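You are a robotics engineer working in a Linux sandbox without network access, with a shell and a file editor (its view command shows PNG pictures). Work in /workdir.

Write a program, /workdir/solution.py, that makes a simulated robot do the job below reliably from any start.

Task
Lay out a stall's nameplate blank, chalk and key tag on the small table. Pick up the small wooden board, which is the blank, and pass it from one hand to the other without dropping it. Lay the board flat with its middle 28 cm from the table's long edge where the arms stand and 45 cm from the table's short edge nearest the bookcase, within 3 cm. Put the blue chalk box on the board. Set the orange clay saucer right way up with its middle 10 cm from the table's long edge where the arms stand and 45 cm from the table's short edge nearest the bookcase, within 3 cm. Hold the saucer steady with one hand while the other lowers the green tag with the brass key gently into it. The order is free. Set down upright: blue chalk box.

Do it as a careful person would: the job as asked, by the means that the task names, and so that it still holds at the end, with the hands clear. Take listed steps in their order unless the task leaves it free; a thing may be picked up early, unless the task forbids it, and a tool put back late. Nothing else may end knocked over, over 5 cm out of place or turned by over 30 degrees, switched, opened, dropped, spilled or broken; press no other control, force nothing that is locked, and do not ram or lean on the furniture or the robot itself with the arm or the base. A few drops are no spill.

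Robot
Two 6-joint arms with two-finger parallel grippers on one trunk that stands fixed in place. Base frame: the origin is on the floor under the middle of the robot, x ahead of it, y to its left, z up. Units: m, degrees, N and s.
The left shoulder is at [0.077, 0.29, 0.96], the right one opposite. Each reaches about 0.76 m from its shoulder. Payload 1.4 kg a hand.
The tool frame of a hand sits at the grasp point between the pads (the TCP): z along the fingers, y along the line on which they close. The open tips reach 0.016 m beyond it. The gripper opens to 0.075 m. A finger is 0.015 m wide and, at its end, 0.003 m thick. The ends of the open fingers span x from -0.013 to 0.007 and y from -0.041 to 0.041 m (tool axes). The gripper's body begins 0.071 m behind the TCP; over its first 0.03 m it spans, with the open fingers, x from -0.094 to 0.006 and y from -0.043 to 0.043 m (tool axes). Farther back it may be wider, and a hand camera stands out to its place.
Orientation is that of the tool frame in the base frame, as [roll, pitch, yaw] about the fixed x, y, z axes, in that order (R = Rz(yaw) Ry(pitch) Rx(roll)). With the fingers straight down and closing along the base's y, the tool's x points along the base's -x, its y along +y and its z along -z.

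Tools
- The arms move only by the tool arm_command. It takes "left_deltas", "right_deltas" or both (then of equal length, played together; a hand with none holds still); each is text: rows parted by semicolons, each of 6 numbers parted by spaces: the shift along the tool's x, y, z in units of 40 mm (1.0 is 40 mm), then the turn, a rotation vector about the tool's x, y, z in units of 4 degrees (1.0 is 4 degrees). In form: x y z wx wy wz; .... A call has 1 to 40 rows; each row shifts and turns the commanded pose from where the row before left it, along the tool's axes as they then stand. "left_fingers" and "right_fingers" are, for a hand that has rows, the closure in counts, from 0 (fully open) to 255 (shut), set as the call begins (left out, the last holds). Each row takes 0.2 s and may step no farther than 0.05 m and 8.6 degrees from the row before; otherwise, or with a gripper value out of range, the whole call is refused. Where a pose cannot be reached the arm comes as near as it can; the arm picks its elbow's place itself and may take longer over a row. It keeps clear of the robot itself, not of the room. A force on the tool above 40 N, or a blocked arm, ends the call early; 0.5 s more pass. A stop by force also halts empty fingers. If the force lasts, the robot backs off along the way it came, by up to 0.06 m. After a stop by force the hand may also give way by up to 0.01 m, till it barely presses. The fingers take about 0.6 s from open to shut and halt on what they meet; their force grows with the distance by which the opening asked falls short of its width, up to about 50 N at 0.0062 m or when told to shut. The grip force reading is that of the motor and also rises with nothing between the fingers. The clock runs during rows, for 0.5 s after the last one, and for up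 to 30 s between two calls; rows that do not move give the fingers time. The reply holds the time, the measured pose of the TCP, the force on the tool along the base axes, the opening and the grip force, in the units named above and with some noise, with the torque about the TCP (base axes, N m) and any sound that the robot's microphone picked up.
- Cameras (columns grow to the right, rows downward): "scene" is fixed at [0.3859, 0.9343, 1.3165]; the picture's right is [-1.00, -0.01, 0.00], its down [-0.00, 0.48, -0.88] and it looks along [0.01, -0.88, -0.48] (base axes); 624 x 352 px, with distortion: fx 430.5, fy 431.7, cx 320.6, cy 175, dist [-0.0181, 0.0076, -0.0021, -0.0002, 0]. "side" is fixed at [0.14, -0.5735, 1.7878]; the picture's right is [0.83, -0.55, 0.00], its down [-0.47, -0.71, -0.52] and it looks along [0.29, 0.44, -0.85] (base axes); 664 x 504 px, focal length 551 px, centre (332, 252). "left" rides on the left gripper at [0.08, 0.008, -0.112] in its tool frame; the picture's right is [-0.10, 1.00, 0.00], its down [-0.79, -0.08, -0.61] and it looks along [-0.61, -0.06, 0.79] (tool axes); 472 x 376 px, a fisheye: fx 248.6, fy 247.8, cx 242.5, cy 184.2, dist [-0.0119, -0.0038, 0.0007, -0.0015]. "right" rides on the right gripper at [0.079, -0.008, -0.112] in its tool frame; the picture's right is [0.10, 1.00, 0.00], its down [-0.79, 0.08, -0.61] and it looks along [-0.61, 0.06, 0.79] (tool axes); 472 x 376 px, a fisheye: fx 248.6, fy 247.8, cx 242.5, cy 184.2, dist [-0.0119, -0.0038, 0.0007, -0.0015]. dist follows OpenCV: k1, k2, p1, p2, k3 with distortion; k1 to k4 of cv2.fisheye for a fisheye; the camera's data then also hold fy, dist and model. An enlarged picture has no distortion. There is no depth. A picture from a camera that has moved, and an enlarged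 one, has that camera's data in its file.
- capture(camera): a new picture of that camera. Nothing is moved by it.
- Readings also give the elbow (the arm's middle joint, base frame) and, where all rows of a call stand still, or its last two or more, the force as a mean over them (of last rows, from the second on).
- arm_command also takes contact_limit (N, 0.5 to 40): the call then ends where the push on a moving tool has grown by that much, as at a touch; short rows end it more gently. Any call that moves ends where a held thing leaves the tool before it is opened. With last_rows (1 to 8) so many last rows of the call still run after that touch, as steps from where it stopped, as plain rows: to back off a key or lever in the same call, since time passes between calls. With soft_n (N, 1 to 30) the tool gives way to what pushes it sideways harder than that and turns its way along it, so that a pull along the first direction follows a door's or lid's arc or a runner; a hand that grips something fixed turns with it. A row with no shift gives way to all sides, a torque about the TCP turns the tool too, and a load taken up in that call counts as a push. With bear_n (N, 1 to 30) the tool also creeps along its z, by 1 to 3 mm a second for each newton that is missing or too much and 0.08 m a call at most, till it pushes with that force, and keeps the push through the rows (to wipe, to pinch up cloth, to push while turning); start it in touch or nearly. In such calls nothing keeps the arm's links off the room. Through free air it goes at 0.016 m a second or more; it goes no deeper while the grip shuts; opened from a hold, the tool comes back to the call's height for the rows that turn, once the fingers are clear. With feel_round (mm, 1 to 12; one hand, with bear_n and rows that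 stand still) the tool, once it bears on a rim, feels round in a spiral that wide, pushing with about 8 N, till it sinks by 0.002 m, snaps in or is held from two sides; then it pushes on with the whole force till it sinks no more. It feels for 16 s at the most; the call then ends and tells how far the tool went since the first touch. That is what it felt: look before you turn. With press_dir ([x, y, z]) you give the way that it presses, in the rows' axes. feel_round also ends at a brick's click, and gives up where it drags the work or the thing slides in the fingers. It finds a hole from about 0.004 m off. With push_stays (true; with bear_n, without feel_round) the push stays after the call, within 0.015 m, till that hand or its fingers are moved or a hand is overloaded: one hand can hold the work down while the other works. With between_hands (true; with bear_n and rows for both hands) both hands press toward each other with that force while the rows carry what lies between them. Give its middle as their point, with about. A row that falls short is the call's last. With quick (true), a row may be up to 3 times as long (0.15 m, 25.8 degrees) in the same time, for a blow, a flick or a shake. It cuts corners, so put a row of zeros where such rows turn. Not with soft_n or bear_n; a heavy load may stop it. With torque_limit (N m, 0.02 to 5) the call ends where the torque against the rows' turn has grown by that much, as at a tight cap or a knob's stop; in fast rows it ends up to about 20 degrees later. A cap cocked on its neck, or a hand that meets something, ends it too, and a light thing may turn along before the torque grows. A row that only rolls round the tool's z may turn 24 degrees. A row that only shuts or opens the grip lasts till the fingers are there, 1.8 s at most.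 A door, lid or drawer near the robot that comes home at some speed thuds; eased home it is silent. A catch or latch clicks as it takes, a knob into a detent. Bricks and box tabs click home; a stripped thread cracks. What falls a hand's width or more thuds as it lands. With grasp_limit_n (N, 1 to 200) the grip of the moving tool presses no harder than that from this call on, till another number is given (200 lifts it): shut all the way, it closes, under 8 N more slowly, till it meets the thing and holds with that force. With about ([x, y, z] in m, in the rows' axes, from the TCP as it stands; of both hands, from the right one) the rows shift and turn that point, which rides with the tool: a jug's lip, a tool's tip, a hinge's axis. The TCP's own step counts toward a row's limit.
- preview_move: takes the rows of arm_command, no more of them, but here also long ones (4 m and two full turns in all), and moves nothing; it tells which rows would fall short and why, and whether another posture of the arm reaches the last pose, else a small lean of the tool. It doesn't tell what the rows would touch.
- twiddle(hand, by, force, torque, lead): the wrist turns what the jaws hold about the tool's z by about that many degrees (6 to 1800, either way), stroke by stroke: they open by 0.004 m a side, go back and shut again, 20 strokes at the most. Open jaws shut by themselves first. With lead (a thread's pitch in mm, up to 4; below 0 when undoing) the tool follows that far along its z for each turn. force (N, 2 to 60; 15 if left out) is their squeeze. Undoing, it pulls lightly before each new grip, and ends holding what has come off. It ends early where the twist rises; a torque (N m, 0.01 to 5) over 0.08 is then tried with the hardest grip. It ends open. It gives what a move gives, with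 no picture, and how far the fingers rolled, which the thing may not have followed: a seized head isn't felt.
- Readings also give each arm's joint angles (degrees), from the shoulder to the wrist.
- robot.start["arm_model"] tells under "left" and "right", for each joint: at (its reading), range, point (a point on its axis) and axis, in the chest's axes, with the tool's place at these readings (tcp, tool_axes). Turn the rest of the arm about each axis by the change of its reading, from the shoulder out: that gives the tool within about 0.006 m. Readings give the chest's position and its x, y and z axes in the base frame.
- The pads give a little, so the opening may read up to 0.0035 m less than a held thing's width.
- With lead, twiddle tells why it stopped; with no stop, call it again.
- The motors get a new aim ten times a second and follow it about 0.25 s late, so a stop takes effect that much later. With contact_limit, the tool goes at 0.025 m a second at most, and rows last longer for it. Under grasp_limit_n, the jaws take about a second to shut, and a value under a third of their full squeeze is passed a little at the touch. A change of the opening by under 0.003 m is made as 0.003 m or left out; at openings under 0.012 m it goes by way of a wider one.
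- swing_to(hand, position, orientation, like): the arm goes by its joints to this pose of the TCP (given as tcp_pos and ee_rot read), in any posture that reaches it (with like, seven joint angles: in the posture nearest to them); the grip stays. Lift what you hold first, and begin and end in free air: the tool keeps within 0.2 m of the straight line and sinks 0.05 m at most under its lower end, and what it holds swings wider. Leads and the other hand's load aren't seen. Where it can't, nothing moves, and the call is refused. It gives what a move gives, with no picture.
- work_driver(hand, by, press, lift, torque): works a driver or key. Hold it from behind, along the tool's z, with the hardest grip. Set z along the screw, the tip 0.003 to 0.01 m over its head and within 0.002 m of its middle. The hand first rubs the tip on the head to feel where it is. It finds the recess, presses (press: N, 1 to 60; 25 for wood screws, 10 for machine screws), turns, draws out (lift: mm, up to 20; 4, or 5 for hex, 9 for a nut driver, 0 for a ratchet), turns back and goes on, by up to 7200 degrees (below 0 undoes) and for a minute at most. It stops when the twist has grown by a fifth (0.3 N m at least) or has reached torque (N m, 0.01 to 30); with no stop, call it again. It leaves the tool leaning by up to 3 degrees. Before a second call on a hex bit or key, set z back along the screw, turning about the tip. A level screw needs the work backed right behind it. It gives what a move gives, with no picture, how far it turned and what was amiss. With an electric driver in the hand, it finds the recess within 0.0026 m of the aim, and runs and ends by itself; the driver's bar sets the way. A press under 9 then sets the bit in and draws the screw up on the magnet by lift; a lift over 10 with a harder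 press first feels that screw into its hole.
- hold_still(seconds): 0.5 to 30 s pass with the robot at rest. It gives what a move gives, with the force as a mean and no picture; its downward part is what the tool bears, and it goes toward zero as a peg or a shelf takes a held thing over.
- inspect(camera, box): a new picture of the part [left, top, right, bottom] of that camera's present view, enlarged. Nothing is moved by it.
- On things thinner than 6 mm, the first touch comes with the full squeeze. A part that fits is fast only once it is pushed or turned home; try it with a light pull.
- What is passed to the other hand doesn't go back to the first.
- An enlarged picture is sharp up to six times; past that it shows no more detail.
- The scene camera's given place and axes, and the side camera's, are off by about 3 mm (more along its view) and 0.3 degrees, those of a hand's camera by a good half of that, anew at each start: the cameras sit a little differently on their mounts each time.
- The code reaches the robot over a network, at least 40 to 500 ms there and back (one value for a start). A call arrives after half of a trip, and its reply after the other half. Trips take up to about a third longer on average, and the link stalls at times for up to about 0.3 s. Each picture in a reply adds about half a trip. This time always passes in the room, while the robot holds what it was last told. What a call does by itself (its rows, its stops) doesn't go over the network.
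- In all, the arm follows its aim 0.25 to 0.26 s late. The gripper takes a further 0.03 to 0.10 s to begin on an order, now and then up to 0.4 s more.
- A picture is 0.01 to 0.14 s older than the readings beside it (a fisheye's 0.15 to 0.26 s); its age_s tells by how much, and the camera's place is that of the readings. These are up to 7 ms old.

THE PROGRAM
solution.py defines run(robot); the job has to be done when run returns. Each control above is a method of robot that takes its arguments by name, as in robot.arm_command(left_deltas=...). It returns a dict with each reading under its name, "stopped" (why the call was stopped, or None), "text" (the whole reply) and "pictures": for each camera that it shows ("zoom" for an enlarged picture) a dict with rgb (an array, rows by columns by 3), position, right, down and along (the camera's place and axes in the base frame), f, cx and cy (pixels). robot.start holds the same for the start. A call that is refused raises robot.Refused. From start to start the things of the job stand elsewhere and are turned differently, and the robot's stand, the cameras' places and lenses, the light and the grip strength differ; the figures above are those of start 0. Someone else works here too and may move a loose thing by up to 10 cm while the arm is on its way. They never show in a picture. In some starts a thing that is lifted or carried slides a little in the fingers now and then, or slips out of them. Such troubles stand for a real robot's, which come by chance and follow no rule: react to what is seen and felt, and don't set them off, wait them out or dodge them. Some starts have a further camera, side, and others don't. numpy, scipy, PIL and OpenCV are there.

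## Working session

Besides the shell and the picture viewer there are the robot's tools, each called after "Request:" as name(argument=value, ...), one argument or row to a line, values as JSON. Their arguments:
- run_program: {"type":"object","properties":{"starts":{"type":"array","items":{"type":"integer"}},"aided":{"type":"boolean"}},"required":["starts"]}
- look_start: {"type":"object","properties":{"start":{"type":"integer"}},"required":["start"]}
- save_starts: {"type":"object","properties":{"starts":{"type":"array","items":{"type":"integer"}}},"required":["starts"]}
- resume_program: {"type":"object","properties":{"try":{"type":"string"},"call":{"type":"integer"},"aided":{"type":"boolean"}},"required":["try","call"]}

Start 0 reads:
time: 0.0
left_tcp_pos: [0.2995, 0.1416, 0.9777]
left_ee_rot: [179.9, -0.7, 179.8]
left_force: [-0.3, 1.2, -1.1]
left_torque: [-0.01, -0.03, -0.01]
left_width: 0.0749
left_finger_force: 0.1
left_joint angles: [29.1, 12.1, 0.0, 91.8, 76.8, 89.8, 28.9]
left_elbow: [0.126, 0.263, 1.2179]
right_tcp_pos: [0.2668, -0.4539, 1.003]
right_ee_rot: [-179.4, -0.1, 179.9]
right_force: [0.8, 0.2, 0.2]
right_torque: [0.0, -0.01, 0.0]
right_width: 0.0749
right_finger_force: 0.2
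right_joint angles: [-31.2, 4.8, 0.0, 94.5, 80.6, 90.5, -31.1]
right_elbow: [0.0961, -0.3218, 1.2232]
chest position: [-0.0002, -0.0, 0.9601]
chest axes: [[1.0, 0.0, 0.0], [0.0, 1.0, 0.0], [0.0, 0.0, 1.0]]
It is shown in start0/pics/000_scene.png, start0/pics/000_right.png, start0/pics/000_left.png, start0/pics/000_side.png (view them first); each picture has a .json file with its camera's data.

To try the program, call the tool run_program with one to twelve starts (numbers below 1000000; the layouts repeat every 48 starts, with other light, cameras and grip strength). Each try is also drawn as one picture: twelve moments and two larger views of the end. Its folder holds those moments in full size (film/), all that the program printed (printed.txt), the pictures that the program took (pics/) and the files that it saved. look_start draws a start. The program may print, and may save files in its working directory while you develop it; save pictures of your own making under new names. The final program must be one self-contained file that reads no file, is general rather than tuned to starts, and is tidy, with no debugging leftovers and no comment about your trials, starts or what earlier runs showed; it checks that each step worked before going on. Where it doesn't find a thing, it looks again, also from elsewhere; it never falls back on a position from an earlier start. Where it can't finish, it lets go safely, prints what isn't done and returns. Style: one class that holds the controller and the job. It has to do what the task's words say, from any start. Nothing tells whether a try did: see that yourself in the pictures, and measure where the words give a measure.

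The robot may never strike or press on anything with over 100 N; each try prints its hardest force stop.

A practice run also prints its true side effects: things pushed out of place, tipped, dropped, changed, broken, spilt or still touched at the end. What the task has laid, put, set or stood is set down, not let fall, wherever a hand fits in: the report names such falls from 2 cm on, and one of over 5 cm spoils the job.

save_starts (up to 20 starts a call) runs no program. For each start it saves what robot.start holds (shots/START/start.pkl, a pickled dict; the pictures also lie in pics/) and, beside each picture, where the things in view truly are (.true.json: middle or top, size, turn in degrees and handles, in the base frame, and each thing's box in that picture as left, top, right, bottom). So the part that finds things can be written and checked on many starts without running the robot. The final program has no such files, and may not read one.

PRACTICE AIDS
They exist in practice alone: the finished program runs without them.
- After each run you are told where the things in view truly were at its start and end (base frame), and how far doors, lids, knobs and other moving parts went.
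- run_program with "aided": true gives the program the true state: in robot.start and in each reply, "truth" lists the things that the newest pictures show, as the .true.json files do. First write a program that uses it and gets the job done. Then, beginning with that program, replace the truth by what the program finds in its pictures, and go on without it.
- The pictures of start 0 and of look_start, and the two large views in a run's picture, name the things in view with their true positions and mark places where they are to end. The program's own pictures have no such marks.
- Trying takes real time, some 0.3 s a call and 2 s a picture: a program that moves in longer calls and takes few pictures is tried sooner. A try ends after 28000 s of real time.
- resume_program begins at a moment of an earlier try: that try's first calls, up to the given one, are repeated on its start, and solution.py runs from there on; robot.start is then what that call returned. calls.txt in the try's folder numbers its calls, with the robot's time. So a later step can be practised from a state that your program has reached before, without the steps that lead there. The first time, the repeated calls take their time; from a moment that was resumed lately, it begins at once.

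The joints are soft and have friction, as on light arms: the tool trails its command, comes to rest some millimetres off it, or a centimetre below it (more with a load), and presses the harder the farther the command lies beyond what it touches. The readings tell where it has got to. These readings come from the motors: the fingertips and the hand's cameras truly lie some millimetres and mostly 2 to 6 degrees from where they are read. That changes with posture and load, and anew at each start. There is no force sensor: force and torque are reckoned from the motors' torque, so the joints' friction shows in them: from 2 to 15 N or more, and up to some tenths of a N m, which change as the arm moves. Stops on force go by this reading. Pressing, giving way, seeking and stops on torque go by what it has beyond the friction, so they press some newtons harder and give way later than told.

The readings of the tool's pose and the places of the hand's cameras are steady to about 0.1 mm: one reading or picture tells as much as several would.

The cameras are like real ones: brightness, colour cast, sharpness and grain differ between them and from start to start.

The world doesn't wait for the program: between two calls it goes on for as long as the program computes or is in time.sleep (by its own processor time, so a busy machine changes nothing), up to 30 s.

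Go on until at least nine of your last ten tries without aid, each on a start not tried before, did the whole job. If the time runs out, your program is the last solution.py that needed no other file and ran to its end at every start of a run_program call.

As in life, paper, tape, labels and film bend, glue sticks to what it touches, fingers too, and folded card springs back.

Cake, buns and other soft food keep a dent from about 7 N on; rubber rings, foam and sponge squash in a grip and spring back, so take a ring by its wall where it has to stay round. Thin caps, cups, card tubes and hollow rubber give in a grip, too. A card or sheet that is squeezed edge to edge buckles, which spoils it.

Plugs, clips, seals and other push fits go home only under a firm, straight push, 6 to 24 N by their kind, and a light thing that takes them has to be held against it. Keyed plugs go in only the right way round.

```bash
cd /workdir; ls -laR . | head -60; for f in start0/pics/*.json; do echo $f; cat $f; echo; done; nproc; free -g; python3 -c "import cv2,scipy,numpy,sys;print(cv2.__version__,scipy.__version__,numpy.__version__,sys.version)"
```

```text
.:
total 16
drwxr-xr-x  4 agent agent 4096 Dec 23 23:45 .
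drwxr-xr-x 22 root  root  4096 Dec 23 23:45 ..
drwxr-xr-x  2 agent agent 4096 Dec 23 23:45 pics
drwxr-xr-x  3 agent agent 4096 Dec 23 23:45 start0

./pics:
total 8
drwxr-xr-x 2 agent agent 4096 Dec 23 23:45 .
drwxr-xr-x 4 agent agent 4096 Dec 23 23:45 ..

./start0:
total 12
drwxr-xr-x 3 agent agent 4096 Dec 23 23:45 .
drwxr-xr-x 4 agent agent 4096 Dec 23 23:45 ..
drwxr-xr-x 2 agent agent 4096 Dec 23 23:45 pics

./start0/pics:
total 1244
drwxr-xr-x 2 agent agent   4096 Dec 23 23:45 .
drwxr-xr-x 3 agent agent   4096 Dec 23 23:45 ..
-rw-r--r-- 1 agent agent    274 Jan  1  1970 000_left.json
-rw-r--r-- 1 agent agent 274908 Jan  1  1970 000_left.png
-rw-r--r-- 1 agent agent    274 Jan  1  1970 000_right.json
-rw-r--r-- 1 agent agent 284549 Jan  1  1970 000_right.png
-rw-r--r-- 1 agent agent    276 Jan  1  1970 000_scene.json
-rw-r--r-- 1 agent agent 294627 Jan  1  1970 000_scene.png
-rw-r--r-- 1 agent agent    196 Jan  1  1970 000_side.json
-rw-r--r-- 1 agent agent 388028 Jan  1  1970 000_side.png
start0/pics/000_left.json
{"position": [0.2203, 0.1493, 1.0891], "right": [0.1025, 0.9947, -0.0], "down": [0.7941, -0.0819, 0.6023], "along": [0.599, -0.0618, -0.7983], "f": 248.6, "cx": 242.5, "cy": 184.2, "fy": 247.8, "dist": [-0.0119, -0.0038, 0.0007, -0.0015], "model": "fisheye", "age_s": 0.182}
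start0/pics/000_right.json
{"position": [0.1877, -0.4601, 1.1147], "right": [-0.0959, 0.9953, -0.0103], "down": [0.7882, 0.0822, 0.61], "along": [0.608, 0.0504, -0.7924], "f": 248.6, "cx": 242.5, "cy": 184.2, "fy": 247.8, "dist": [-0.0119, -0.0038, 0.0007, -0.0015], "model": "fisheye", "age_s": 0.23}
start0/pics/000_scene.json
{"position": [0.3859, 0.9343, 1.3165], "right": [-1.0, -0.0071, 0.0], "down": [-0.0034, 0.4789, -0.8779], "along": [0.0062, -0.8779, -0.4789], "f": 430.5, "cx": 320.6, "cy": 175.0, "fy": 431.7, "dist": [-0.0181, 0.0076, -0.0021, -0.0002, 0], "model": "radial", "age_s": 0.056}
start0/pics/000_side.json
{"position": [0.14, -0.5735, 1.7878], "right": [0.8349, -0.5503, 0.0], "down": [-0.469, -0.7116, -0.5231], "along": [0.2879, 0.4368, -0.8523], "f": 550.7, "cx": 332.0, "cy": 252.0, "age_s": 0.025}
2
               total        used        free      shared  buff/cache   available
Mem:               3           0           3           0           0           3
Swap:              0           0           0
4.12.0 1.16.1 2.3.5 3.13.15 (main, Aug  5 2026, 12:25:43) [GCC 15.3.0]
```

View /workdir/start0/pics/000_scene.png

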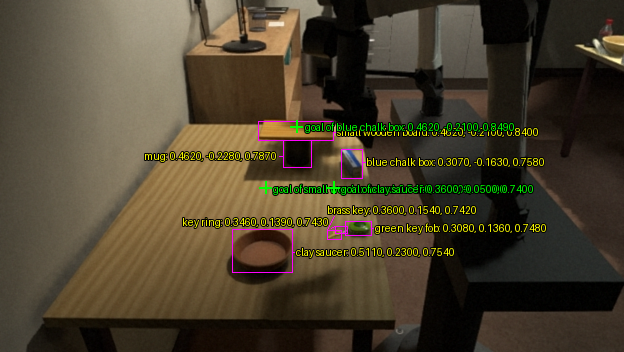

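View /workdir/start0/pics/000_side.png

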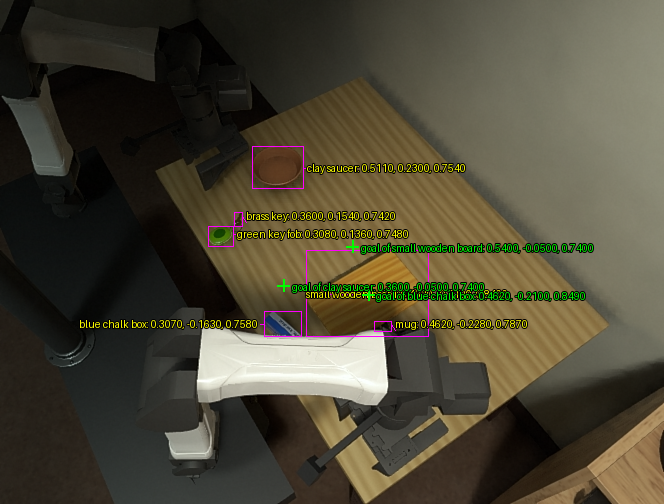

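View /workdir/start0/pics/000_left.png

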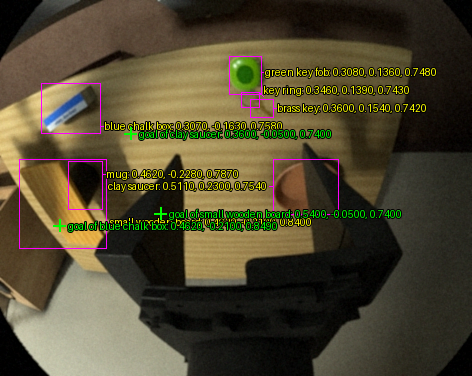

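View /workdir/start0/pics/000_right.png

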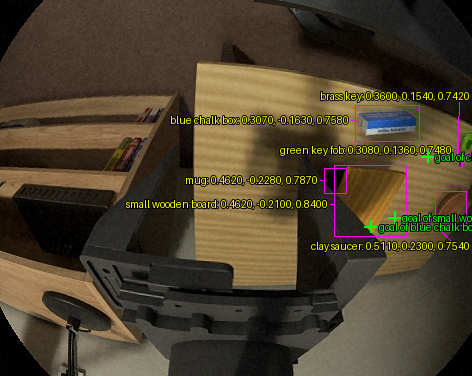

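Request:
save_starts(
  starts=[0,1,2,3,4,5,6,7,8,9,10,11,12,13,14,15,16,17,18,19],
)

```text
shots/0: start.pkl, pics/000_scene.true.json, pics/000_right.true.json, pics/000_left.true.json, pics/000_side.true.json
shots/1: start.pkl, pics/000_scene.true.json, pics/000_right.true.json, pics/000_left.true.json, pics/000_side.true.json
shots/2: start.pkl, pics/000_scene.true.json, pics/000_right.true.json, pics/000_left.true.json, pics/000_side.true.json
shots/3: start.pkl, pics/000_scene.true.json, pics/000_right.true.json, pics/000_left.true.json, pics/000_side.true.json
shots/4: start.pkl, pics/000_scene.true.json, pics/000_right.true.json, pics/000_left.true.json, pics/000_side.true.json
shots/5: start.pkl, pics/000_scene.true.json, pics/000_right.true.json, pics/000_left.true.json, pics/000_side.true.json
shots/6: start.pkl, pics/000_scene.true.json, pics/000_right.true.json, pics/000_left.true.json, pics/000_side.true.json
shots/7: start.pkl, pics/000_scene.true.json, pics/000_right.true.json, pics/000_left.true.json, pics/000_side.true.json
shots/8: start.pkl, pics/000_scene.true.json, pics/000_right.true.json, pics/000_left.true.json, pics/000_side.true.json
shots/9: start.pkl, pics/000_scene.true.json, pics/000_right.true.json, pics/000_left.true.json, pics/000_side.true.json
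shots/10: start.pkl, pics/000_scene.true.json, pics/000_right.true.json, pics/000_left.true.json, pics/000_side.true.json
shots/11: start.pkl, pics/000_scene.true.json, pics/000_right.true.json, pics/000_left.true.json, pics/000_side.true.json
shots/12: start.pkl, pics/000_scene.true.json, pics/000_right.true.json, pics/000_left.true.json, pics/000_side.true.json
shots/13: start.pkl, pics/000_scene.true.json, pics/000_right.true.json, pics/000_left.true.json, pics/000_side.true.json
shots/14: start.pkl, pics/000_scene.true.json, pics/000_right.true.json, pics/000_left.true.json, pics/000_side.true.json
shots/15: start.pkl, pics/000_scene.true.json, pics/000_right.true.json, pics/000_left.true.json, pics/000_side.true.json
shots/16: start.pkl, pics/000_scene.true.json, pics/000_right.true.json, pics/000_left.true.json, pics/000_side.true.json
shots/17: start.pkl, pics/000_scene.true.json, pics/000_right.true.json, pics/000_left.true.json, pics/000_side.true.json
shots/18: start.pkl, pics/000_scene.true.json, pics/000_right.true.json, pics/000_left.true.json, pics/000_side.true.json
shots/19: start.pkl, pics/000_scene.true.json, pics/000_right.true.json, pics/000_left.true.json, pics/000_side.true.json
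```

```bash
cd /workdir; ls -R shots/0; for f in shots/0/pics/*.true.json; do echo $f; cat $f; echo; done; python3 -c "
import pickle
s=pickle.load(open('shots/0/start.pkl','rb'))
for k,v in s.items():
    if k=='pictures':
        for c,p in v.items(): print(c,{a:(b.shape if a=='rgb' else b) for a,b in p.items()})
    else: print(k,':',v)
"
```

```text
shots/0:
pics
start.pkl

shots/0/pics:
000_left.json
000_left.png
000_left.true.json
000_right.json
000_right.png
000_right.true.json
000_scene.json
000_scene.png
000_scene.true.json
000_side.json
000_side.png
000_side.true.json
shots/0/pics/000_left.true.json
{"time_s": 0.0, "things": [{"name": "small wooden board", "centre": [0.462, -0.21, 0.84], "size": [0.205, 0.122, 0.011], "yaw": -180.0, "tilt": 0, "foot_top_z": [0.835, 0.846], "box": [19, 159, 106, 248]}, {"name": "side table top", "top": [0.57, -0.05, 0.74], "size": [0.86, 0.58], "yaw": 90.0}, {"name": "blue chalk box", "centre": [0.307, -0.163, 0.758], "size": [0.112, 0.026, 0.036], "yaw": 104.0, "tilt": 0, "foot_top_z": [0.74, 0.776], "box": [41, 83, 100, 133]}, {"name": "clay saucer", "centre": [0.511, 0.23, 0.754], "size": [0.124, 0.121, 0.028], "yaw": 79.0, "tilt": 0, "foot_top_z": [0.74, 0.768], "box": [273, 159, 338, 214]}, {"name": "green key fob", "centre": [0.308, 0.136, 0.748], "size": [0.057, 0.042, 0.016], "yaw": -175.0, "tilt": 0, "foot_top_z": [0.74, 0.757], "box": [229, 56, 261, 94]}, {"name": "key ring", "centre": [0.346, 0.139, 0.743], "moves": "turns", "axis": [0.08, -1.0, 0.0], "pivot": [0.334, 0.138, 0.744], "now": 1.9, "shut_open": [-100.0, 100.0], "box": [241, 92, 259, 107]}, {"name": "brass key", "centre": [0.36, 0.154, 0.742], "moves": "turns", "axis": [-0.03, 0.0, 1.0], "pivot": [0.346, 0.139, 0.741], "now": 1.1, "shut_open": [-125.0, 45.0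], "box": [250, 99, 273, 117]}, {"name": "mug", "centre": [0.462, -0.228, 0.787], "size": [0.116, 0.078, 0.095], "yaw": -90.0, "tilt": 0, "foot_top_z": [0.74, 0.835], "handles": [[0.462, -0.282, 0.795]], "box": [68, 161, 102, 209]}]}
shots/0/pics/000_right.true.json
{"time_s": 0.0, "things": [{"name": "small wooden board", "centre": [0.462, -0.21, 0.84], "size": [0.205, 0.122, 0.011], "yaw": -180.0, "tilt": 0, "foot_top_z": [0.835, 0.846], "box": [334, 165, 406, 236]}, {"name": "side table top", "top": [0.57, -0.05, 0.74], "size": [0.86, 0.58], "yaw": 90.0}, {"name": "blue chalk box", "centre": [0.307, -0.163, 0.758], "size": [0.112, 0.026, 0.036], "yaw": 104.0, "tilt": 0, "foot_top_z": [0.74, 0.776], "box": [355, 105, 419, 141]}, {"name": "clay saucer", "centre": [0.511, 0.23, 0.754], "size": [0.124, 0.121, 0.028], "yaw": 79.0, "tilt": 0, "foot_top_z": [0.74, 0.768], "box": [435, 191, 466, 225]}, {"name": "green key fob", "centre": [0.308, 0.136, 0.748], "size": [0.057, 0.042, 0.016], "yaw": -175.0, "tilt": 0, "foot_top_z": [0.74, 0.757], "box": [458, 131, 474, 154]}, {"name": "key ring", "centre": [0.346, 0.139, 0.743], "moves": "turns", "axis": [0.08, -1.0, 0.0], "pivot": [0.334, 0.138, 0.744], "now": 1.9, "shut_open": [-100.0, 100.0]}, {"name": "brass key", "centre": [0.36, 0.154, 0.742], "moves": "turns", "axis": [-0.03, 0.0, 1.0], "pivot": [0.346, 0.139, 0.741], "now": 1.1, "shut_open": [-125.0, 45.0], "box": [457, 155, 462, 167]}, {"name": "mug", "centre": [0.462, -0.228, 0.787], "size": [0.116, 0.078, 0.095], "yaw": -90.0, "tilt": 0, "foot_top_z": [0.74, 0.835], "handles": [[0.462, -0.282, 0.795]], "box": [324, 168, 346, 193]}]}
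shots/0/pics/000_scene.true.json
{"time_s": 0.0, "things": [{"name": "small wooden board", "centre": [0.462, -0.21, 0.84], "size": [0.205, 0.122, 0.011], "yaw": -180.0, "tilt": 0, "foot_top_z": [0.835, 0.846], "box": [258, 121, 333, 140]}, {"name": "side table top", "top": [0.57, -0.05, 0.74], "size": [0.86, 0.58], "yaw": 90.0}, {"name": "blue chalk box", "centre": [0.307, -0.163, 0.758], "size": [0.112, 0.026, 0.036], "yaw": 104.0, "tilt": 0, "foot_top_z": [0.74, 0.776], "box": [341, 149, 362, 178]}, {"name": "clay saucer", "centre": [0.511, 0.23, 0.754], "size": [0.124, 0.121, 0.028], "yaw": 79.0, "tilt": 0, "foot_top_z": [0.74, 0.768], "box": [232, 229, 292, 272]}, {"name": "green key fob", "centre": [0.308, 0.136, 0.748], "size": [0.057, 0.042, 0.016], "yaw": -175.0, "tilt": 0, "foot_top_z": [0.74, 0.757], "box": [345, 221, 371, 235]}, {"name": "key ring", "centre": [0.346, 0.139, 0.743], "moves": "turns", "axis": [0.08, -1.0, 0.0], "pivot": [0.334, 0.138, 0.744], "now": 1.9, "shut_open": [-100.0, 100.0], "box": [335, 226, 347, 233]}, {"name": "brass key", "centre": [0.36, 0.154, 0.742], "moves": "turns", "axis": [-0.03, 0.0, 1.0], "pivot": [0.346, 0.139, 0.741], "now": 1.1, "shut_open": [-125.0, 45.0], "box": [327, 230, 341, 239]}, {"name": "mug", "centre": [0.462, -0.228, 0.787], "size": [0.116, 0.078, 0.095], "yaw": -90.0, "tilt": 0, "foot_top_z": [0.74, 0.835], "handles": [[0.462, -0.282, 0.795]], "box": [283, 140, 311, 167]}]}
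shots/0/pics/000_side.true.json
{"time_s": 0.0, "things": [{"name": "small wooden board", "centre": [0.462, -0.21, 0.84], "size": [0.205, 0.122, 0.011], "yaw": -180.0, "tilt": 0, "foot_top_z": [0.835, 0.846], "box": [306, 250, 428, 336]}, {"name": "side table top", "top": [0.57, -0.05, 0.74], "size": [0.86, 0.58], "yaw": 90.0}, {"name": "blue chalk box", "centre": [0.307, -0.163, 0.758], "size": [0.112, 0.026, 0.036], "yaw": 104.0, "tilt": 0, "foot_top_z": [0.74, 0.776], "box": [264, 311, 301, 336]}, {"name": "clay saucer", "centre": [0.511, 0.23, 0.754], "size": [0.124, 0.121, 0.028], "yaw": 79.0, "tilt": 0, "foot_top_z": [0.74, 0.768], "box": [252, 146, 303, 188]}, {"name": "green key fob", "centre": [0.308, 0.136, 0.748], "size": [0.057, 0.042, 0.016], "yaw": -175.0, "tilt": 0, "foot_top_z": [0.74, 0.757], "box": [208, 226, 233, 246]}, {"name": "key ring", "centre": [0.346, 0.139, 0.743], "moves": "turns", "axis": [0.08, -1.0, 0.0], "pivot": [0.334, 0.138, 0.744], "now": 1.9, "shut_open": [-100.0, 100.0]}, {"name": "brass key", "centre": [0.36, 0.154, 0.742], "moves": "turns", "axis": [-0.03, 0.0, 1.0], "pivot": [0.346, 0.139, 0.741], "now": 1.1, "shut_open": [-125.0, 45.0], "box": [234, 212, 242, 226]}, {"name": "mug", "centre": [0.462, -0.228, 0.787], "size": [0.116, 0.078, 0.095], "yaw": -90.0, "tilt": 0, "foot_top_z": [0.74, 0.835], "handles": [[0.462, -0.282, 0.795]], "box": [374, 321, 391, 331]}]}
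stopped : None
text : time: 0.0
left_tcp_pos: [0.2995, 0.1416, 0.9777]
left_ee_rot: [179.9, -0.7, 179.8]
left_force: [-0.3, 1.2, -1.1]
left_torque: [-0.01, -0.03, -0.01]
left_width: 0.0749
left_finger_force: 0.1
left_joint angles: [29.1, 12.1, 0.0, 91.8, 76.8, 89.8, 28.9]
left_elbow: [0.126, 0.263, 1.2179]
right_tcp_pos: [0.2668, -0.4539, 1.003]
right_ee_rot: [-179.4, -0.1, 179.9]
right_force: [0.8, 0.2, 0.2]
right_torque: [0.0, -0.01, 0.0]
right_width: 0.0749
right_finger_force: 0.2
right_joint angles: [-31.2, 4.8, 0.0, 94.5, 80.6, 90.5, -31.1]
right_elbow: [0.0961, -0.3218, 1.2232]
chest position: [-0.0002, -0.0, 0.9601]
chest axes: [[1.0, 0.0, 0.0], [0.0, 1.0, 0.0], [0.0, 0.0, 1.0]]
time : 0.0
left_tcp_pos : [0.2995, 0.1416, 0.9777]
left_ee_rot : [179.9, -0.7, 179.8]
left_force : [-0.3, 1.2, -1.1]
left_torque : [-0.01, -0.03, -0.01]
left_width : 0.0749
left_finger_force : 0.1
left_joint angles : [29.1, 12.1, 0.0, 91.8, 76.8, 89.8, 28.9]
left_elbow : [0.126, 0.263, 1.2179]
right_tcp_pos : [0.2668, -0.4539, 1.003]
right_ee_rot : [-179.4, -0.1, 179.9]
right_force : [0.8, 0.2, 0.2]
right_torque : [0.0, -0.01, 0.0]
right_width : 0.0749
right_finger_force : 0.2
right_joint angles : [-31.2, 4.8, 0.0, 94.5, 80.6, 90.5, -31.1]
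right_elbow : [0.0961, -0.3218, 1.2232]
chest position : [-0.0002, -0.0, 0.9601]
chest axes : [[1.0, 0.0, 0.0], [0.0, 1.0, 0.0], [0.0, 0.0, 1.0]]
scene {'position': array([0.3859, 0.9343, 1.3165]), 'right': array([-1.    , -0.0071,  0.    ]), 'down': array([-0.0034,  0.4789, -0.8779]), 'along': array([ 0.0062, -0.8779, -0.4789]), 'f': 430.5, 'cx': 320.6, 'cy': 175.0, 'fy': 431.7, 'dist': array([-0.0181,  0.0076, -0.0021, -0.0002,  0.    ]), 'model': 'radial', 'age_s': 0.056, 'rgb': (352, 624, 3)}
right {'position': array([ 0.1877, -0.4601,  1.1147]), 'right': array([-0.0959,  0.9953, -0.0103]), 'down': array([0.7882, 0.0822, 0.61  ]), 'along': array([ 0.608 ,  0.0504, -0.7924]), 'f': 248.6, 'cx': 242.5, 'cy': 184.2, 'fy': 247.8, 'dist': array([-0.0119, -0.0038,  0.0007, -0.0015]), 'model': 'fisheye', 'age_s': 0.23, 'rgb': (376, 472, 3)}
left {'position': array([0.2203, 0.1493, 1.0891]), 'right': array([ 0.1025,  0.9947, -0.    ]), 'down': array([ 0.7941, -0.0819,  0.6023]), 'along': array([ 0.599 , -0.0618, -0.7983]), 'f': 248.6, 'cx': 242.5, 'cy': 184.2, 'fy': 247.8, 'dist': array([-0.0119, -0.0038,  0.0007, -0.0015]), 'model': 'fisheye', 'age_s': 0.182, 'rgb': (376, 472, 3)}
side {'position': array([ 0.14  , -0.5735,  1.7878]), 'right': array([ 0.8349, -0.5503,  0.    ]), 'down': array([-0.469 , -0.7116, -0.5231]), 'along': array([ 0.2879,  0.4368, -0.8523]), 'f': 550.7, 'cx': 332.0, 'cy': 252.0, 'age_s': 0.025, 'rgb': (504, 664, 3)}
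arm_model : {'left': {'at': [29.14, 12.14, 0.0, 91.76, 76.8, 89.77, 28.89], 'range': [[-148.0, 173.0], [-88.0, 118.0], [0.0, 0.0], [2.0, 175.0], [-88.0, 88.0], [2.0, 178.0], [-118.0, 118.0]], 'point': [[0.06, 0.3, -0.0409], [0.0775, 0.2902, 0.0], [0.0775, 0.2902, 0.0], [0.126, 0.2632, 0.2581], [0.3463, 0.1404, 0.2575], [0.38, 0.1216, 0.183], [0.345, 0.1409, 0.1482]], 'axis': [[0.0, 0.0, -1.0], [0.487, 0.8734, 0.0], [0.0, 0.0, 0.0], [0.487, 0.8734, 0.0], [0.487, 0.8734, 0.0], [0.8734, -0.4869, -0.0123], [0.0127, -0.0024, 0.9999]], 'slides': [False, False, False, False, False, False, False], 'tcp': [0.2994, 0.1414, 0.0178], 'tool_axes': [[-0.9999, 0.0043, 0.0127], [0.0044, 1.0, 0.0023], [-0.0127, 0.0024, -0.9999]]}, 'right': {'at': [-31.2, 4.76, 0.0, 94.48, 80.57, 90.54, -31.14], 'range': [[-148.0, 173.0], [-88.0, 118.0], [0.0, 0.0], [2.0, 175.0], [-88.0, 88.0], [2.0, 178.0], [-118.0, 118.0]], 'point': [[0.06, -0.3, -0.0409], [0.0771, -0.3103, 0.0], [0.0771, -0.3103, 0.0], [0.0958, -0.3217, 0.2631], [0.3109, -0.452, 0.283], [0.3449, -0.4726, 0.2091], [0.311, -0.4525, 0.1737]], 'axis': [[0.0, 0.0, 1.0], [0.5181, 0.8553, 0.0], [0.0, 0.0, 0.0], [0.5181, 0.8553, 0.0], [0.5181, 0.8553, 0.0], [-0.8553, 0.5181, -0.0033], [-0.002, -0.0098, -1.0]], 'slides': [False, False, False, False, False, False, False], 'tcp': [0.2668, -0.4537, 0.0428], 'tool_axes': [[-1.0, 0.0011, 0.002], [0.0011, 1.0, -0.0098], [-0.002, -0.0098, -1.0]]}}
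```

Request:
save_starts(
  starts=[20,21,22,23,24,25,26,27,28,29,30,31,32,33,34,35,36,37,38,39],
)

```text
shots/20: start.pkl, pics/000_scene.true.json, pics/000_right.true.json, pics/000_left.true.json, pics/000_side.true.json
shots/21: start.pkl, pics/000_scene.true.json, pics/000_right.true.json, pics/000_left.true.json, pics/000_side.true.json
shots/22: start.pkl, pics/000_scene.true.json, pics/000_right.true.json, pics/000_left.true.json, pics/000_side.true.json
shots/23: start.pkl, pics/000_scene.true.json, pics/000_right.true.json, pics/000_left.true.json, pics/000_side.true.json
shots/24: start.pkl, pics/000_scene.true.json, pics/000_right.true.json, pics/000_left.true.json, pics/000_side.true.json
shots/25: start.pkl, pics/000_scene.true.json, pics/000_right.true.json, pics/000_left.true.json, pics/000_side.true.json
shots/26: start.pkl, pics/000_scene.true.json, pics/000_right.true.json, pics/000_left.true.json, pics/000_side.true.json
shots/27: start.pkl, pics/000_scene.true.json, pics/000_right.true.json, pics/000_left.true.json, pics/000_side.true.json
shots/28: start.pkl, pics/000_scene.true.json, pics/000_right.true.json, pics/000_left.true.json, pics/000_side.true.json
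shots/29: start.pkl, pics/000_scene.true.json, pics/000_right.true.json, pics/000_left.true.json, pics/000_side.true.json
shots/30: start.pkl, pics/000_scene.true.json, pics/000_right.true.json, pics/000_left.true.json, pics/000_side.true.json
shots/31: start.pkl, pics/000_scene.true.json, pics/000_right.true.json, pics/000_left.true.json, pics/000_side.true.json
shots/32: start.pkl, pics/000_scene.true.json, pics/000_right.true.json, pics/000_left.true.json, pics/000_side.true.json
shots/33: start.pkl, pics/000_scene.true.json, pics/000_right.true.json, pics/000_left.true.json, pics/000_side.true.json
shots/34: start.pkl, pics/000_scene.true.json, pics/000_right.true.json, pics/000_left.true.json, pics/000_side.true.json
shots/35: start.pkl, pics/000_scene.true.json, pics/000_right.true.json, pics/000_left.true.json, pics/000_side.true.json
shots/36: start.pkl, pics/000_scene.true.json, pics/000_right.true.json, pics/000_left.true.json, pics/000_side.true.json
shots/37: start.pkl, pics/000_scene.true.json, pics/000_right.true.json, pics/000_left.true.json, pics/000_side.true.json
shots/38: start.pkl, pics/000_scene.true.json, pics/000_right.true.json, pics/000_left.true.json, pics/000_side.true.json
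shots/39: start.pkl, pics/000_scene.true.json, pics/000_right.true.json, pics/000_left.true.json, pics/000_side.true.json
```

Request:
save_starts(
  starts=[40,41,42,43,44,45,46,47,48,49,50,51,52,53,54,55,56,57,58,59],
)

```text
shots/40: start.pkl, pics/000_scene.true.json, pics/000_right.true.json, pics/000_left.true.json, pics/000_side.true.json
shots/41: start.pkl, pics/000_scene.true.json, pics/000_right.true.json, pics/000_left.true.json, pics/000_side.true.json
shots/42: start.pkl, pics/000_scene.true.json, pics/000_right.true.json, pics/000_left.true.json, pics/000_side.true.json
shots/43: start.pkl, pics/000_scene.true.json, pics/000_right.true.json, pics/000_left.true.json, pics/000_side.true.json
shots/44: start.pkl, pics/000_scene.true.json, pics/000_right.true.json, pics/000_left.true.json, pics/000_side.true.json
shots/45: start.pkl, pics/000_scene.true.json, pics/000_right.true.json, pics/000_left.true.json, pics/000_side.true.json
shots/46: start.pkl, pics/000_scene.true.json, pics/000_right.true.json, pics/000_left.true.json, pics/000_side.true.json
shots/47: start.pkl, pics/000_scene.true.json, pics/000_right.true.json, pics/000_left.true.json, pics/000_side.true.json
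shots/48: start.pkl, pics/000_scene.true.json, pics/000_right.true.json, pics/000_left.true.json, pics/000_side.true.json
shots/49: start.pkl, pics/000_scene.true.json, pics/000_right.true.json, pics/000_left.true.json, pics/000_side.true.json
shots/50: start.pkl, pics/000_scene.true.json, pics/000_right.true.json, pics/000_left.true.json, pics/000_side.true.json
shots/51: start.pkl, pics/000_scene.true.json, pics/000_right.true.json, pics/000_left.true.json, pics/000_side.true.json
shots/52: start.pkl, pics/000_scene.true.json, pics/000_right.true.json, pics/000_left.true.json, pics/000_side.true.json
shots/53: start.pkl, pics/000_scene.true.json, pics/000_right.true.json, pics/000_left.true.json, pics/000_side.true.json
shots/54: start.pkl, pics/000_scene.true.json, pics/000_right.true.json, pics/000_left.true.json, pics/000_side.true.json
shots/55: start.pkl, pics/000_scene.true.json, pics/000_right.true.json, pics/000_left.true.json, pics/000_side.true.json
shots/56: start.pkl, pics/000_scene.true.json, pics/000_right.true.json, pics/000_left.true.json, pics/000_side.true.json
shots/57: start.pkl, pics/000_scene.true.json, pics/000_right.true.json, pics/000_left.true.json, pics/000_side.true.json
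shots/58: start.pkl, pics/000_scene.true.json, pics/000_right.true.json, pics/000_left.true.json, pics/000_side.true.json
shots/59: start.pkl, pics/000_scene.true.json, pics/000_right.true.json, pics/000_left.true.json, pics/000_side.true.json
```

```bash
cd /workdir; mkdir -p dev; cat > dev/data.py <<'E'
import pickle, json, glob, numpy as np
def load(n):
    s=pickle.load(open(f'/workdir/shots/{n}/start.pkl','rb'))
    T={}
    for f in glob.glob(f'/workdir/shots/{n}/pics/*.true.json'):
        for t in json.load(open(f))['things']: T.setdefault(t['name'],t)
    return s,T
E
python3 -c "
import sys; sys.path.insert(0,'dev')
from data import *
for n in range(60):
    s,T=load(n)
    print(n,list(s['pictures']),'scene',s['pictures']['scene']['position'],s['pictures']['scene']['rgb'].shape,s['pictures']['scene']['f'],'L',s['left_tcp_pos'],'R',s['right_tcp_pos'], s['chest position'])
    for k,t in T.items(): print('    ',k,t.get('centre',t.get('top')),t.get('size'),t.get('yaw'),t.get('tilt'))
" > dev/all.txt; head -120 dev/all.txt
```

```text
0 ['scene', 'right', 'left', 'side'] scene [0.3859 0.9343 1.3165] (352, 624, 3) 430.5 L [0.2995, 0.1416, 0.9777] R [0.2668, -0.4539, 1.003] [-0.0002, -0.0, 0.9601]
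     small wooden board [0.462, -0.21, 0.84] [0.205, 0.122, 0.011] -180.0 0
     side table top [0.57, -0.05, 0.74] [0.86, 0.58] 90.0 None
     blue chalk box [0.307, -0.163, 0.758] [0.112, 0.026, 0.036] 104.0 0
     clay saucer [0.511, 0.23, 0.754] [0.124, 0.121, 0.028] 79.0 0
     green key fob [0.308, 0.136, 0.748] [0.057, 0.042, 0.016] -175.0 0
     key ring [0.346, 0.139, 0.743] None None None
     brass key [0.36, 0.154, 0.742] None None None
     mug [0.462, -0.228, 0.787] [0.116, 0.078, 0.095] -90.0 0
1 ['scene', 'right', 'left', 'side'] scene [0.453  0.9511 1.177 ] (352, 624, 3) 454.3 L [0.3129, 0.1146, 0.9782] R [0.2516, -0.4719, 1.0265] [0.0002, -0.0001, 0.9602]
     small wooden board [0.586, -0.21, 0.84] [0.205, 0.122, 0.011] -180.0 0
     side table top [0.57, -0.05, 0.74] [0.86, 0.58] 90.0 None
     blue chalk box [0.397, -0.332, 0.758] [0.112, 0.026, 0.036] -92.0 0
     clay saucer [0.69, 0.144, 0.754] [0.124, 0.121, 0.028] -79.0 0
     green key fob [0.468, 0.13, 0.748] [0.057, 0.042, 0.016] 162.0 0
     key ring [0.504, 0.118, 0.743] None None None
     brass key [0.523, 0.127, 0.742] None None None
2 ['scene', 'right', 'left', 'side'] scene [0.4365 1.0165 1.234 ] (352, 624, 3) 424.1 L [0.3019, 0.254, 0.9769] R [0.2905, -0.4167, 0.9741] [0.0, -0.0001, 0.9599]
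     small wooden board [0.574, -0.11, 0.84] [0.205, 0.122, 0.011] -180.0 0
     side table top [0.57, 0.05, 0.74] [0.86, 0.58] 90.0 None
     blue chalk box [0.349, 0.019, 0.758] [0.112, 0.026, 0.036] -142.0 0
     clay saucer [0.705, 0.28, 0.754] [0.124, 0.121, 0.028] 79.0 0
     green key fob [0.415, 0.313, 0.748] [0.057, 0.042, 0.016] -98.0 0
     key ring [0.42, 0.351, 0.743] None None None
     brass key [0.408, 0.368, 0.742] None None None
3 ['scene', 'right', 'left', 'side'] scene [0.565  0.9209 1.2697] (352, 624, 3) 459.1 L [0.2595, 0.0811, 1.0178] R [0.2549, -0.4746, 0.9756] [0.0, 0.0, 0.9601]
     small wooden board [0.509, -0.21, 0.84] [0.205, 0.122, 0.011] -180.0 0
     side table top [0.52, -0.05, 0.74] [0.86, 0.58] 90.0 None
     blue chalk box [0.334, -0.313, 0.758] [0.112, 0.026, 0.036] 10.0 0
     clay saucer [0.543, 0.151, 0.754] [0.124, 0.121, 0.028] 16.0 0
     green key fob [0.413, 0.153, 0.748] [0.057, 0.042, 0.016] 127.0 0
     key ring [0.436, 0.122, 0.743] None None None
     brass key [0.456, 0.118, 0.742] None None None
     mug [0.509, -0.228, 0.787] [0.116, 0.078, 0.095] -90.0 0
4 ['scene', 'right', 'left', 'side'] scene [0.034  0.8414 1.1258] (352, 624, 3) 419.2 L [0.2629, 0.0727, 0.9768] R [0.2514, -0.4729, 1.0264] [-0.0, 0.0001, 0.96]
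     small wooden board [0.613, -0.21, 0.84] [0.205, 0.122, 0.011] -180.0 0
     side table top [0.52, -0.05, 0.74] [0.86, 0.58] 90.0 None
     blue chalk box [0.434, -0.301, 0.758] [0.112, 0.026, 0.036] -167.0 0
     clay saucer [0.584, 0.16, 0.754] [0.124, 0.121, 0.028] 96.0 0
     green key fob [0.405, 0.052, 0.748] [0.057, 0.042, 0.016] -179.0 0
     brass key [0.458, 0.068, 0.742] None None None
5 ['scene', 'right', 'left', 'side'] scene [0.153  0.9417 1.0873] (352, 624, 3) 460.0 L [0.2957, 0.1544, 0.9775] R [0.2639, -0.4601, 0.9755] [-0.0003, 0.0, 0.9599]
     small wooden board [0.619, -0.16, 0.84] [0.205, 0.122, 0.011] -180.0 0
     side table top [0.62, 0.0, 0.74] [0.86, 0.58] 90.0 None
     blue chalk box [0.396, -0.266, 0.758] [0.112, 0.026, 0.036] 166.0 0
     clay saucer [0.613, 0.163, 0.754] [0.124, 0.121, 0.028] 93.0 0
     green key fob [0.495, 0.155, 0.748] [0.057, 0.042, 0.016] -155.0 0
     key ring [0.529, 0.171, 0.743] None None None
     brass key [0.537, 0.19, 0.742] None None None
6 ['scene', 'right', 'left', 'side'] scene [0.2714 1.0183 1.0984] (352, 624, 3) 468.6 L [0.3283, 0.223, 0.9767] R [0.279, -0.4379, 0.9746] [0.0, 0.0001, 0.96]
     small wooden board [0.491, -0.16, 0.84] [0.205, 0.122, 0.011] -180.0 0
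     side table top [0.62, 0.0, 0.74] [0.86, 0.58] 90.0 None
     blue chalk box [0.344, -0.049, 0.758] [0.112, 0.026, 0.036] 67.0 0
     clay saucer [0.509, 0.229, 0.754] [0.124, 0.121, 0.028] 85.0 0
     green key fob [0.389, 0.17, 0.748] [0.057, 0.042, 0.016] 147.0 0
     key ring [0.421, 0.149, 0.743] None None None
     brass key [0.441, 0.152, 0.742] None None None
     mug [0.491, -0.178, 0.787] [0.116, 0.078, 0.095] -90.0 0
7 ['scene', 'right', 'left', 'side'] scene [0.4459 1.0067 1.0783] (352, 624, 3) 468.6 L [0.255, 0.0999, 1.0114] R [0.264, -0.4597, 1.0272] [-0.0001, 0.0001, 0.9598]
     small wooden board [0.592, -0.16, 0.84] [0.205, 0.122, 0.011] -180.0 0
     side table top [0.52, 0.0, 0.74] [0.86, 0.58] 90.0 None
     blue chalk box [0.375, -0.282, 0.758] [0.112, 0.026, 0.036] 9.0 0
     clay saucer [0.538, 0.159, 0.754] [0.124, 0.121, 0.028] -101.0 0
     green key fob [0.326, 0.176, 0.748] [0.057, 0.042, 0.016] 165.0 0
     key ring [0.363, 0.166, 0.743] None None None
     brass key [0.381, 0.175, 0.742] None None None
8 ['scene', 'right', 'left', 'side'] scene [0.37   1.366  1.2657] (352, 624, 3) 468.6 L [0.3047, 0.249, 1.003] R [0.2874, -0.4222, 0.9738] [-0.0, -0.0, 0.9601]
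     small wooden board [0.542, -0.11, 0.84] [0.205, 0.122, 0.011] -180.0 0
     side table top [0.52, 0.05, 0.74] [0.86, 0.58] 90.0 None
     blue chalk box [0.314, 0.009, 0.758] [0.112, 0.026, 0.036] 151.0 0
     clay saucer [0.621, 0.233, 0.754] [0.124, 0.121, 0.028] 80.0 0
     green key fob [0.408, 0.243, 0.748] [0.057, 0.042, 0.016] 143.0 0
     brass key [0.459, 0.222, 0.742] None None None
     mug [0.542, -0.128, 0.787] [0.116, 0.078, 0.095] -90.0 0
9 ['scene', 'right', 'left', 'side'] scene [ 0.6944 -0.59    1.3064] (352, 624, 3) 468.6 L [0.2423, 0.3088, 1.0134] R [0.2731, 0.0082, 0.9778] [-0.0001, -0.0001, 0.9599]
     small wooden board [0.629, 0.332, 0.84] [0.205, 0.122, 0.011] -135.0 0
     side table top [0.438, 0.368, 0.74] [0.86, 0.58] 135.0 None
     blue chalk box [0.421, 0.137, 0.758] [0.112, 0.026, 0.036] -54.0 0
     clay saucer [0.525, 0.519, 0.754] [0.124, 0.121, 0.028] 151.0 0
     green key fob [0.232, 0.341, 0.748] [0.057, 0.042, 0.016] 54.0 0
     key ring [0.209, 0.31, 0.743] None None None
     brass key [0.211, 0.29, 0.742] None None None
10 ['scene', 'right', 'left', 'side'] scene [0.3023 0.8995 1.3357] (352, 624, 3) 406.7 L [0.2515, 0.1039, 1.028] R [0.2617, -0.4658, 0.9759] [-0.0, -0.0, 0.9599]
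     small wooden board [0.617, -0.21, 0.84] [0.205, 0.122, 0.011] -180.0 0
     side table top [0.62, -0.05, 0.74] [0.86, 0.58] 90.0 None
     blue chalk box [0.372, -0.299, 0.758] [0.112, 0.026, 0.036] -65.0 0
     clay saucer [0.645, 0.224, 0.754] [0.124, 0.121, 0.028] -79.0 0
     green key fob [0.414, 0.093, 0.748] [0.057, 0.042, 0.016] 142.0 0
     key ring [0.444, 0.069, 0.743] None None None
     brass key [0.464, 0.071, 0.742] None None None
11 ['scene', 'right', 'left', 'side'] scene [0.4353 0.9651 1.2017] (352, 624, 3) 462.5 L [0.3044, 0.1335, 0.9766] R [0.3355, -0.2068, 0.9773] [-0.0, -0.0, 0.96]
     small wooden board [0.573, -0.21, 0.84] [0.205, 0.122, 0.011] -180.0 0
     side table top [0.52, -0.05, 0.74] [0.86, 0.58] 90.0 None
     blue chalk box [0.287, -0.137, 0.758] [0.112, 0.026, 0.036] -14.0 0
     clay saucer [0.721, 0.066, 0.754] [0.124, 0.121, 0.028] 75.0 0
     green key fob [0.296, 0.109, 0.748] [0.057, 0.042, 0.016] 144.0 0
     key ring [0.327, 0.086, 0.743] None None None
     brass key [0.347, 0.089, 0.742] None None None
     mug [0.573, -0.228, 0.787] [0.116, 0.078, 0.095] -90.0 0
12 ['scene', 'right', 'left', 'side'] scene [0.1588 0.9556 1.0914] (352, 624, 3) 446.2 L [0.3098, 0.1225, 0.978] R [0.265, -0.4569, 1.0281] [-0.0, 0.0, 0.9601]
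     small wooden board [0.608, -0.16, 0.84] [0.205, 0.122, 0.011] -180.0 0
     side table top [0.52, 0.0, 0.74] [0.86, 0.58] 90.0 None
     blue chalk box [0.346, -0.117, 0.758] [0.112, 0.026, 0.036] 105.0 0
     clay saucer [0.676, 0.093, 0.754] [0.124, 0.121, 0.028] -97.0 0
     green key fob [0.448, 0.266, 0.748] [0.057, 0.042, 0.016] -113.0 0
     key ring [0.463, 0.301, 0.743] None None None
     brass key [0.456, 0.321, 0.742] None None None
13 ['scene', 'right', 'left', 'side'] scene [0.3798 1.0331 1.1625] (352, 624, 3) 468.6 L [0.2965, 0.1573, 0.9781] R [0.276, -0.4453, 0.9759] [-0.0, 0.0, 0.9601]
     small wooden board [0.455, -0.16, 0.84] [0.205, 0.122, 0.011] -180.0 0
     side table top [0.57, 0.0, 0.74] [0.86, 0.58] 90.0 None
     blue chalk box [0.279, -0.247, 0.758] [0.112, 0.026, 0.036] 95.0 0
     clay saucer [0.432, 0.223, 0.754] [0.124, 0.121, 0.028] -173.0 0
     green key fob [0.279, 0.227, 0.748] [0.057, 0.042, 0.016] -5.0 0
     brass key [0.253, 0.229, 0.712] None None None
     mug [0.455, -0.178, 0.787] [0.116, 0.078, 0.095] -90.0 0
14 ['scene', 'right', 'left', 'side'] scene [0.5262 1.0202 1.1881] (352, 624, 3) 445.6 L [0.3336, 0.2119, 0.9774] R [0.2854, -0.43, 1.0074] [-0.0, 0.0, 0.96]
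     small wooden board [0.61, -0.11, 0.84] [0.205, 0.122, 0.011] -180.0 0
     side table top [0.57, 0.05, 0.74] [0.86, 0.58] 90.0 None
     blue chalk box [0.336, 0.007, 0.758] [0.112, 0.026, 0.036] -126.0 0
     clay saucer [0.71, 0.242, 0.754] [0.124, 0.121, 0.028] -103.0 0
```

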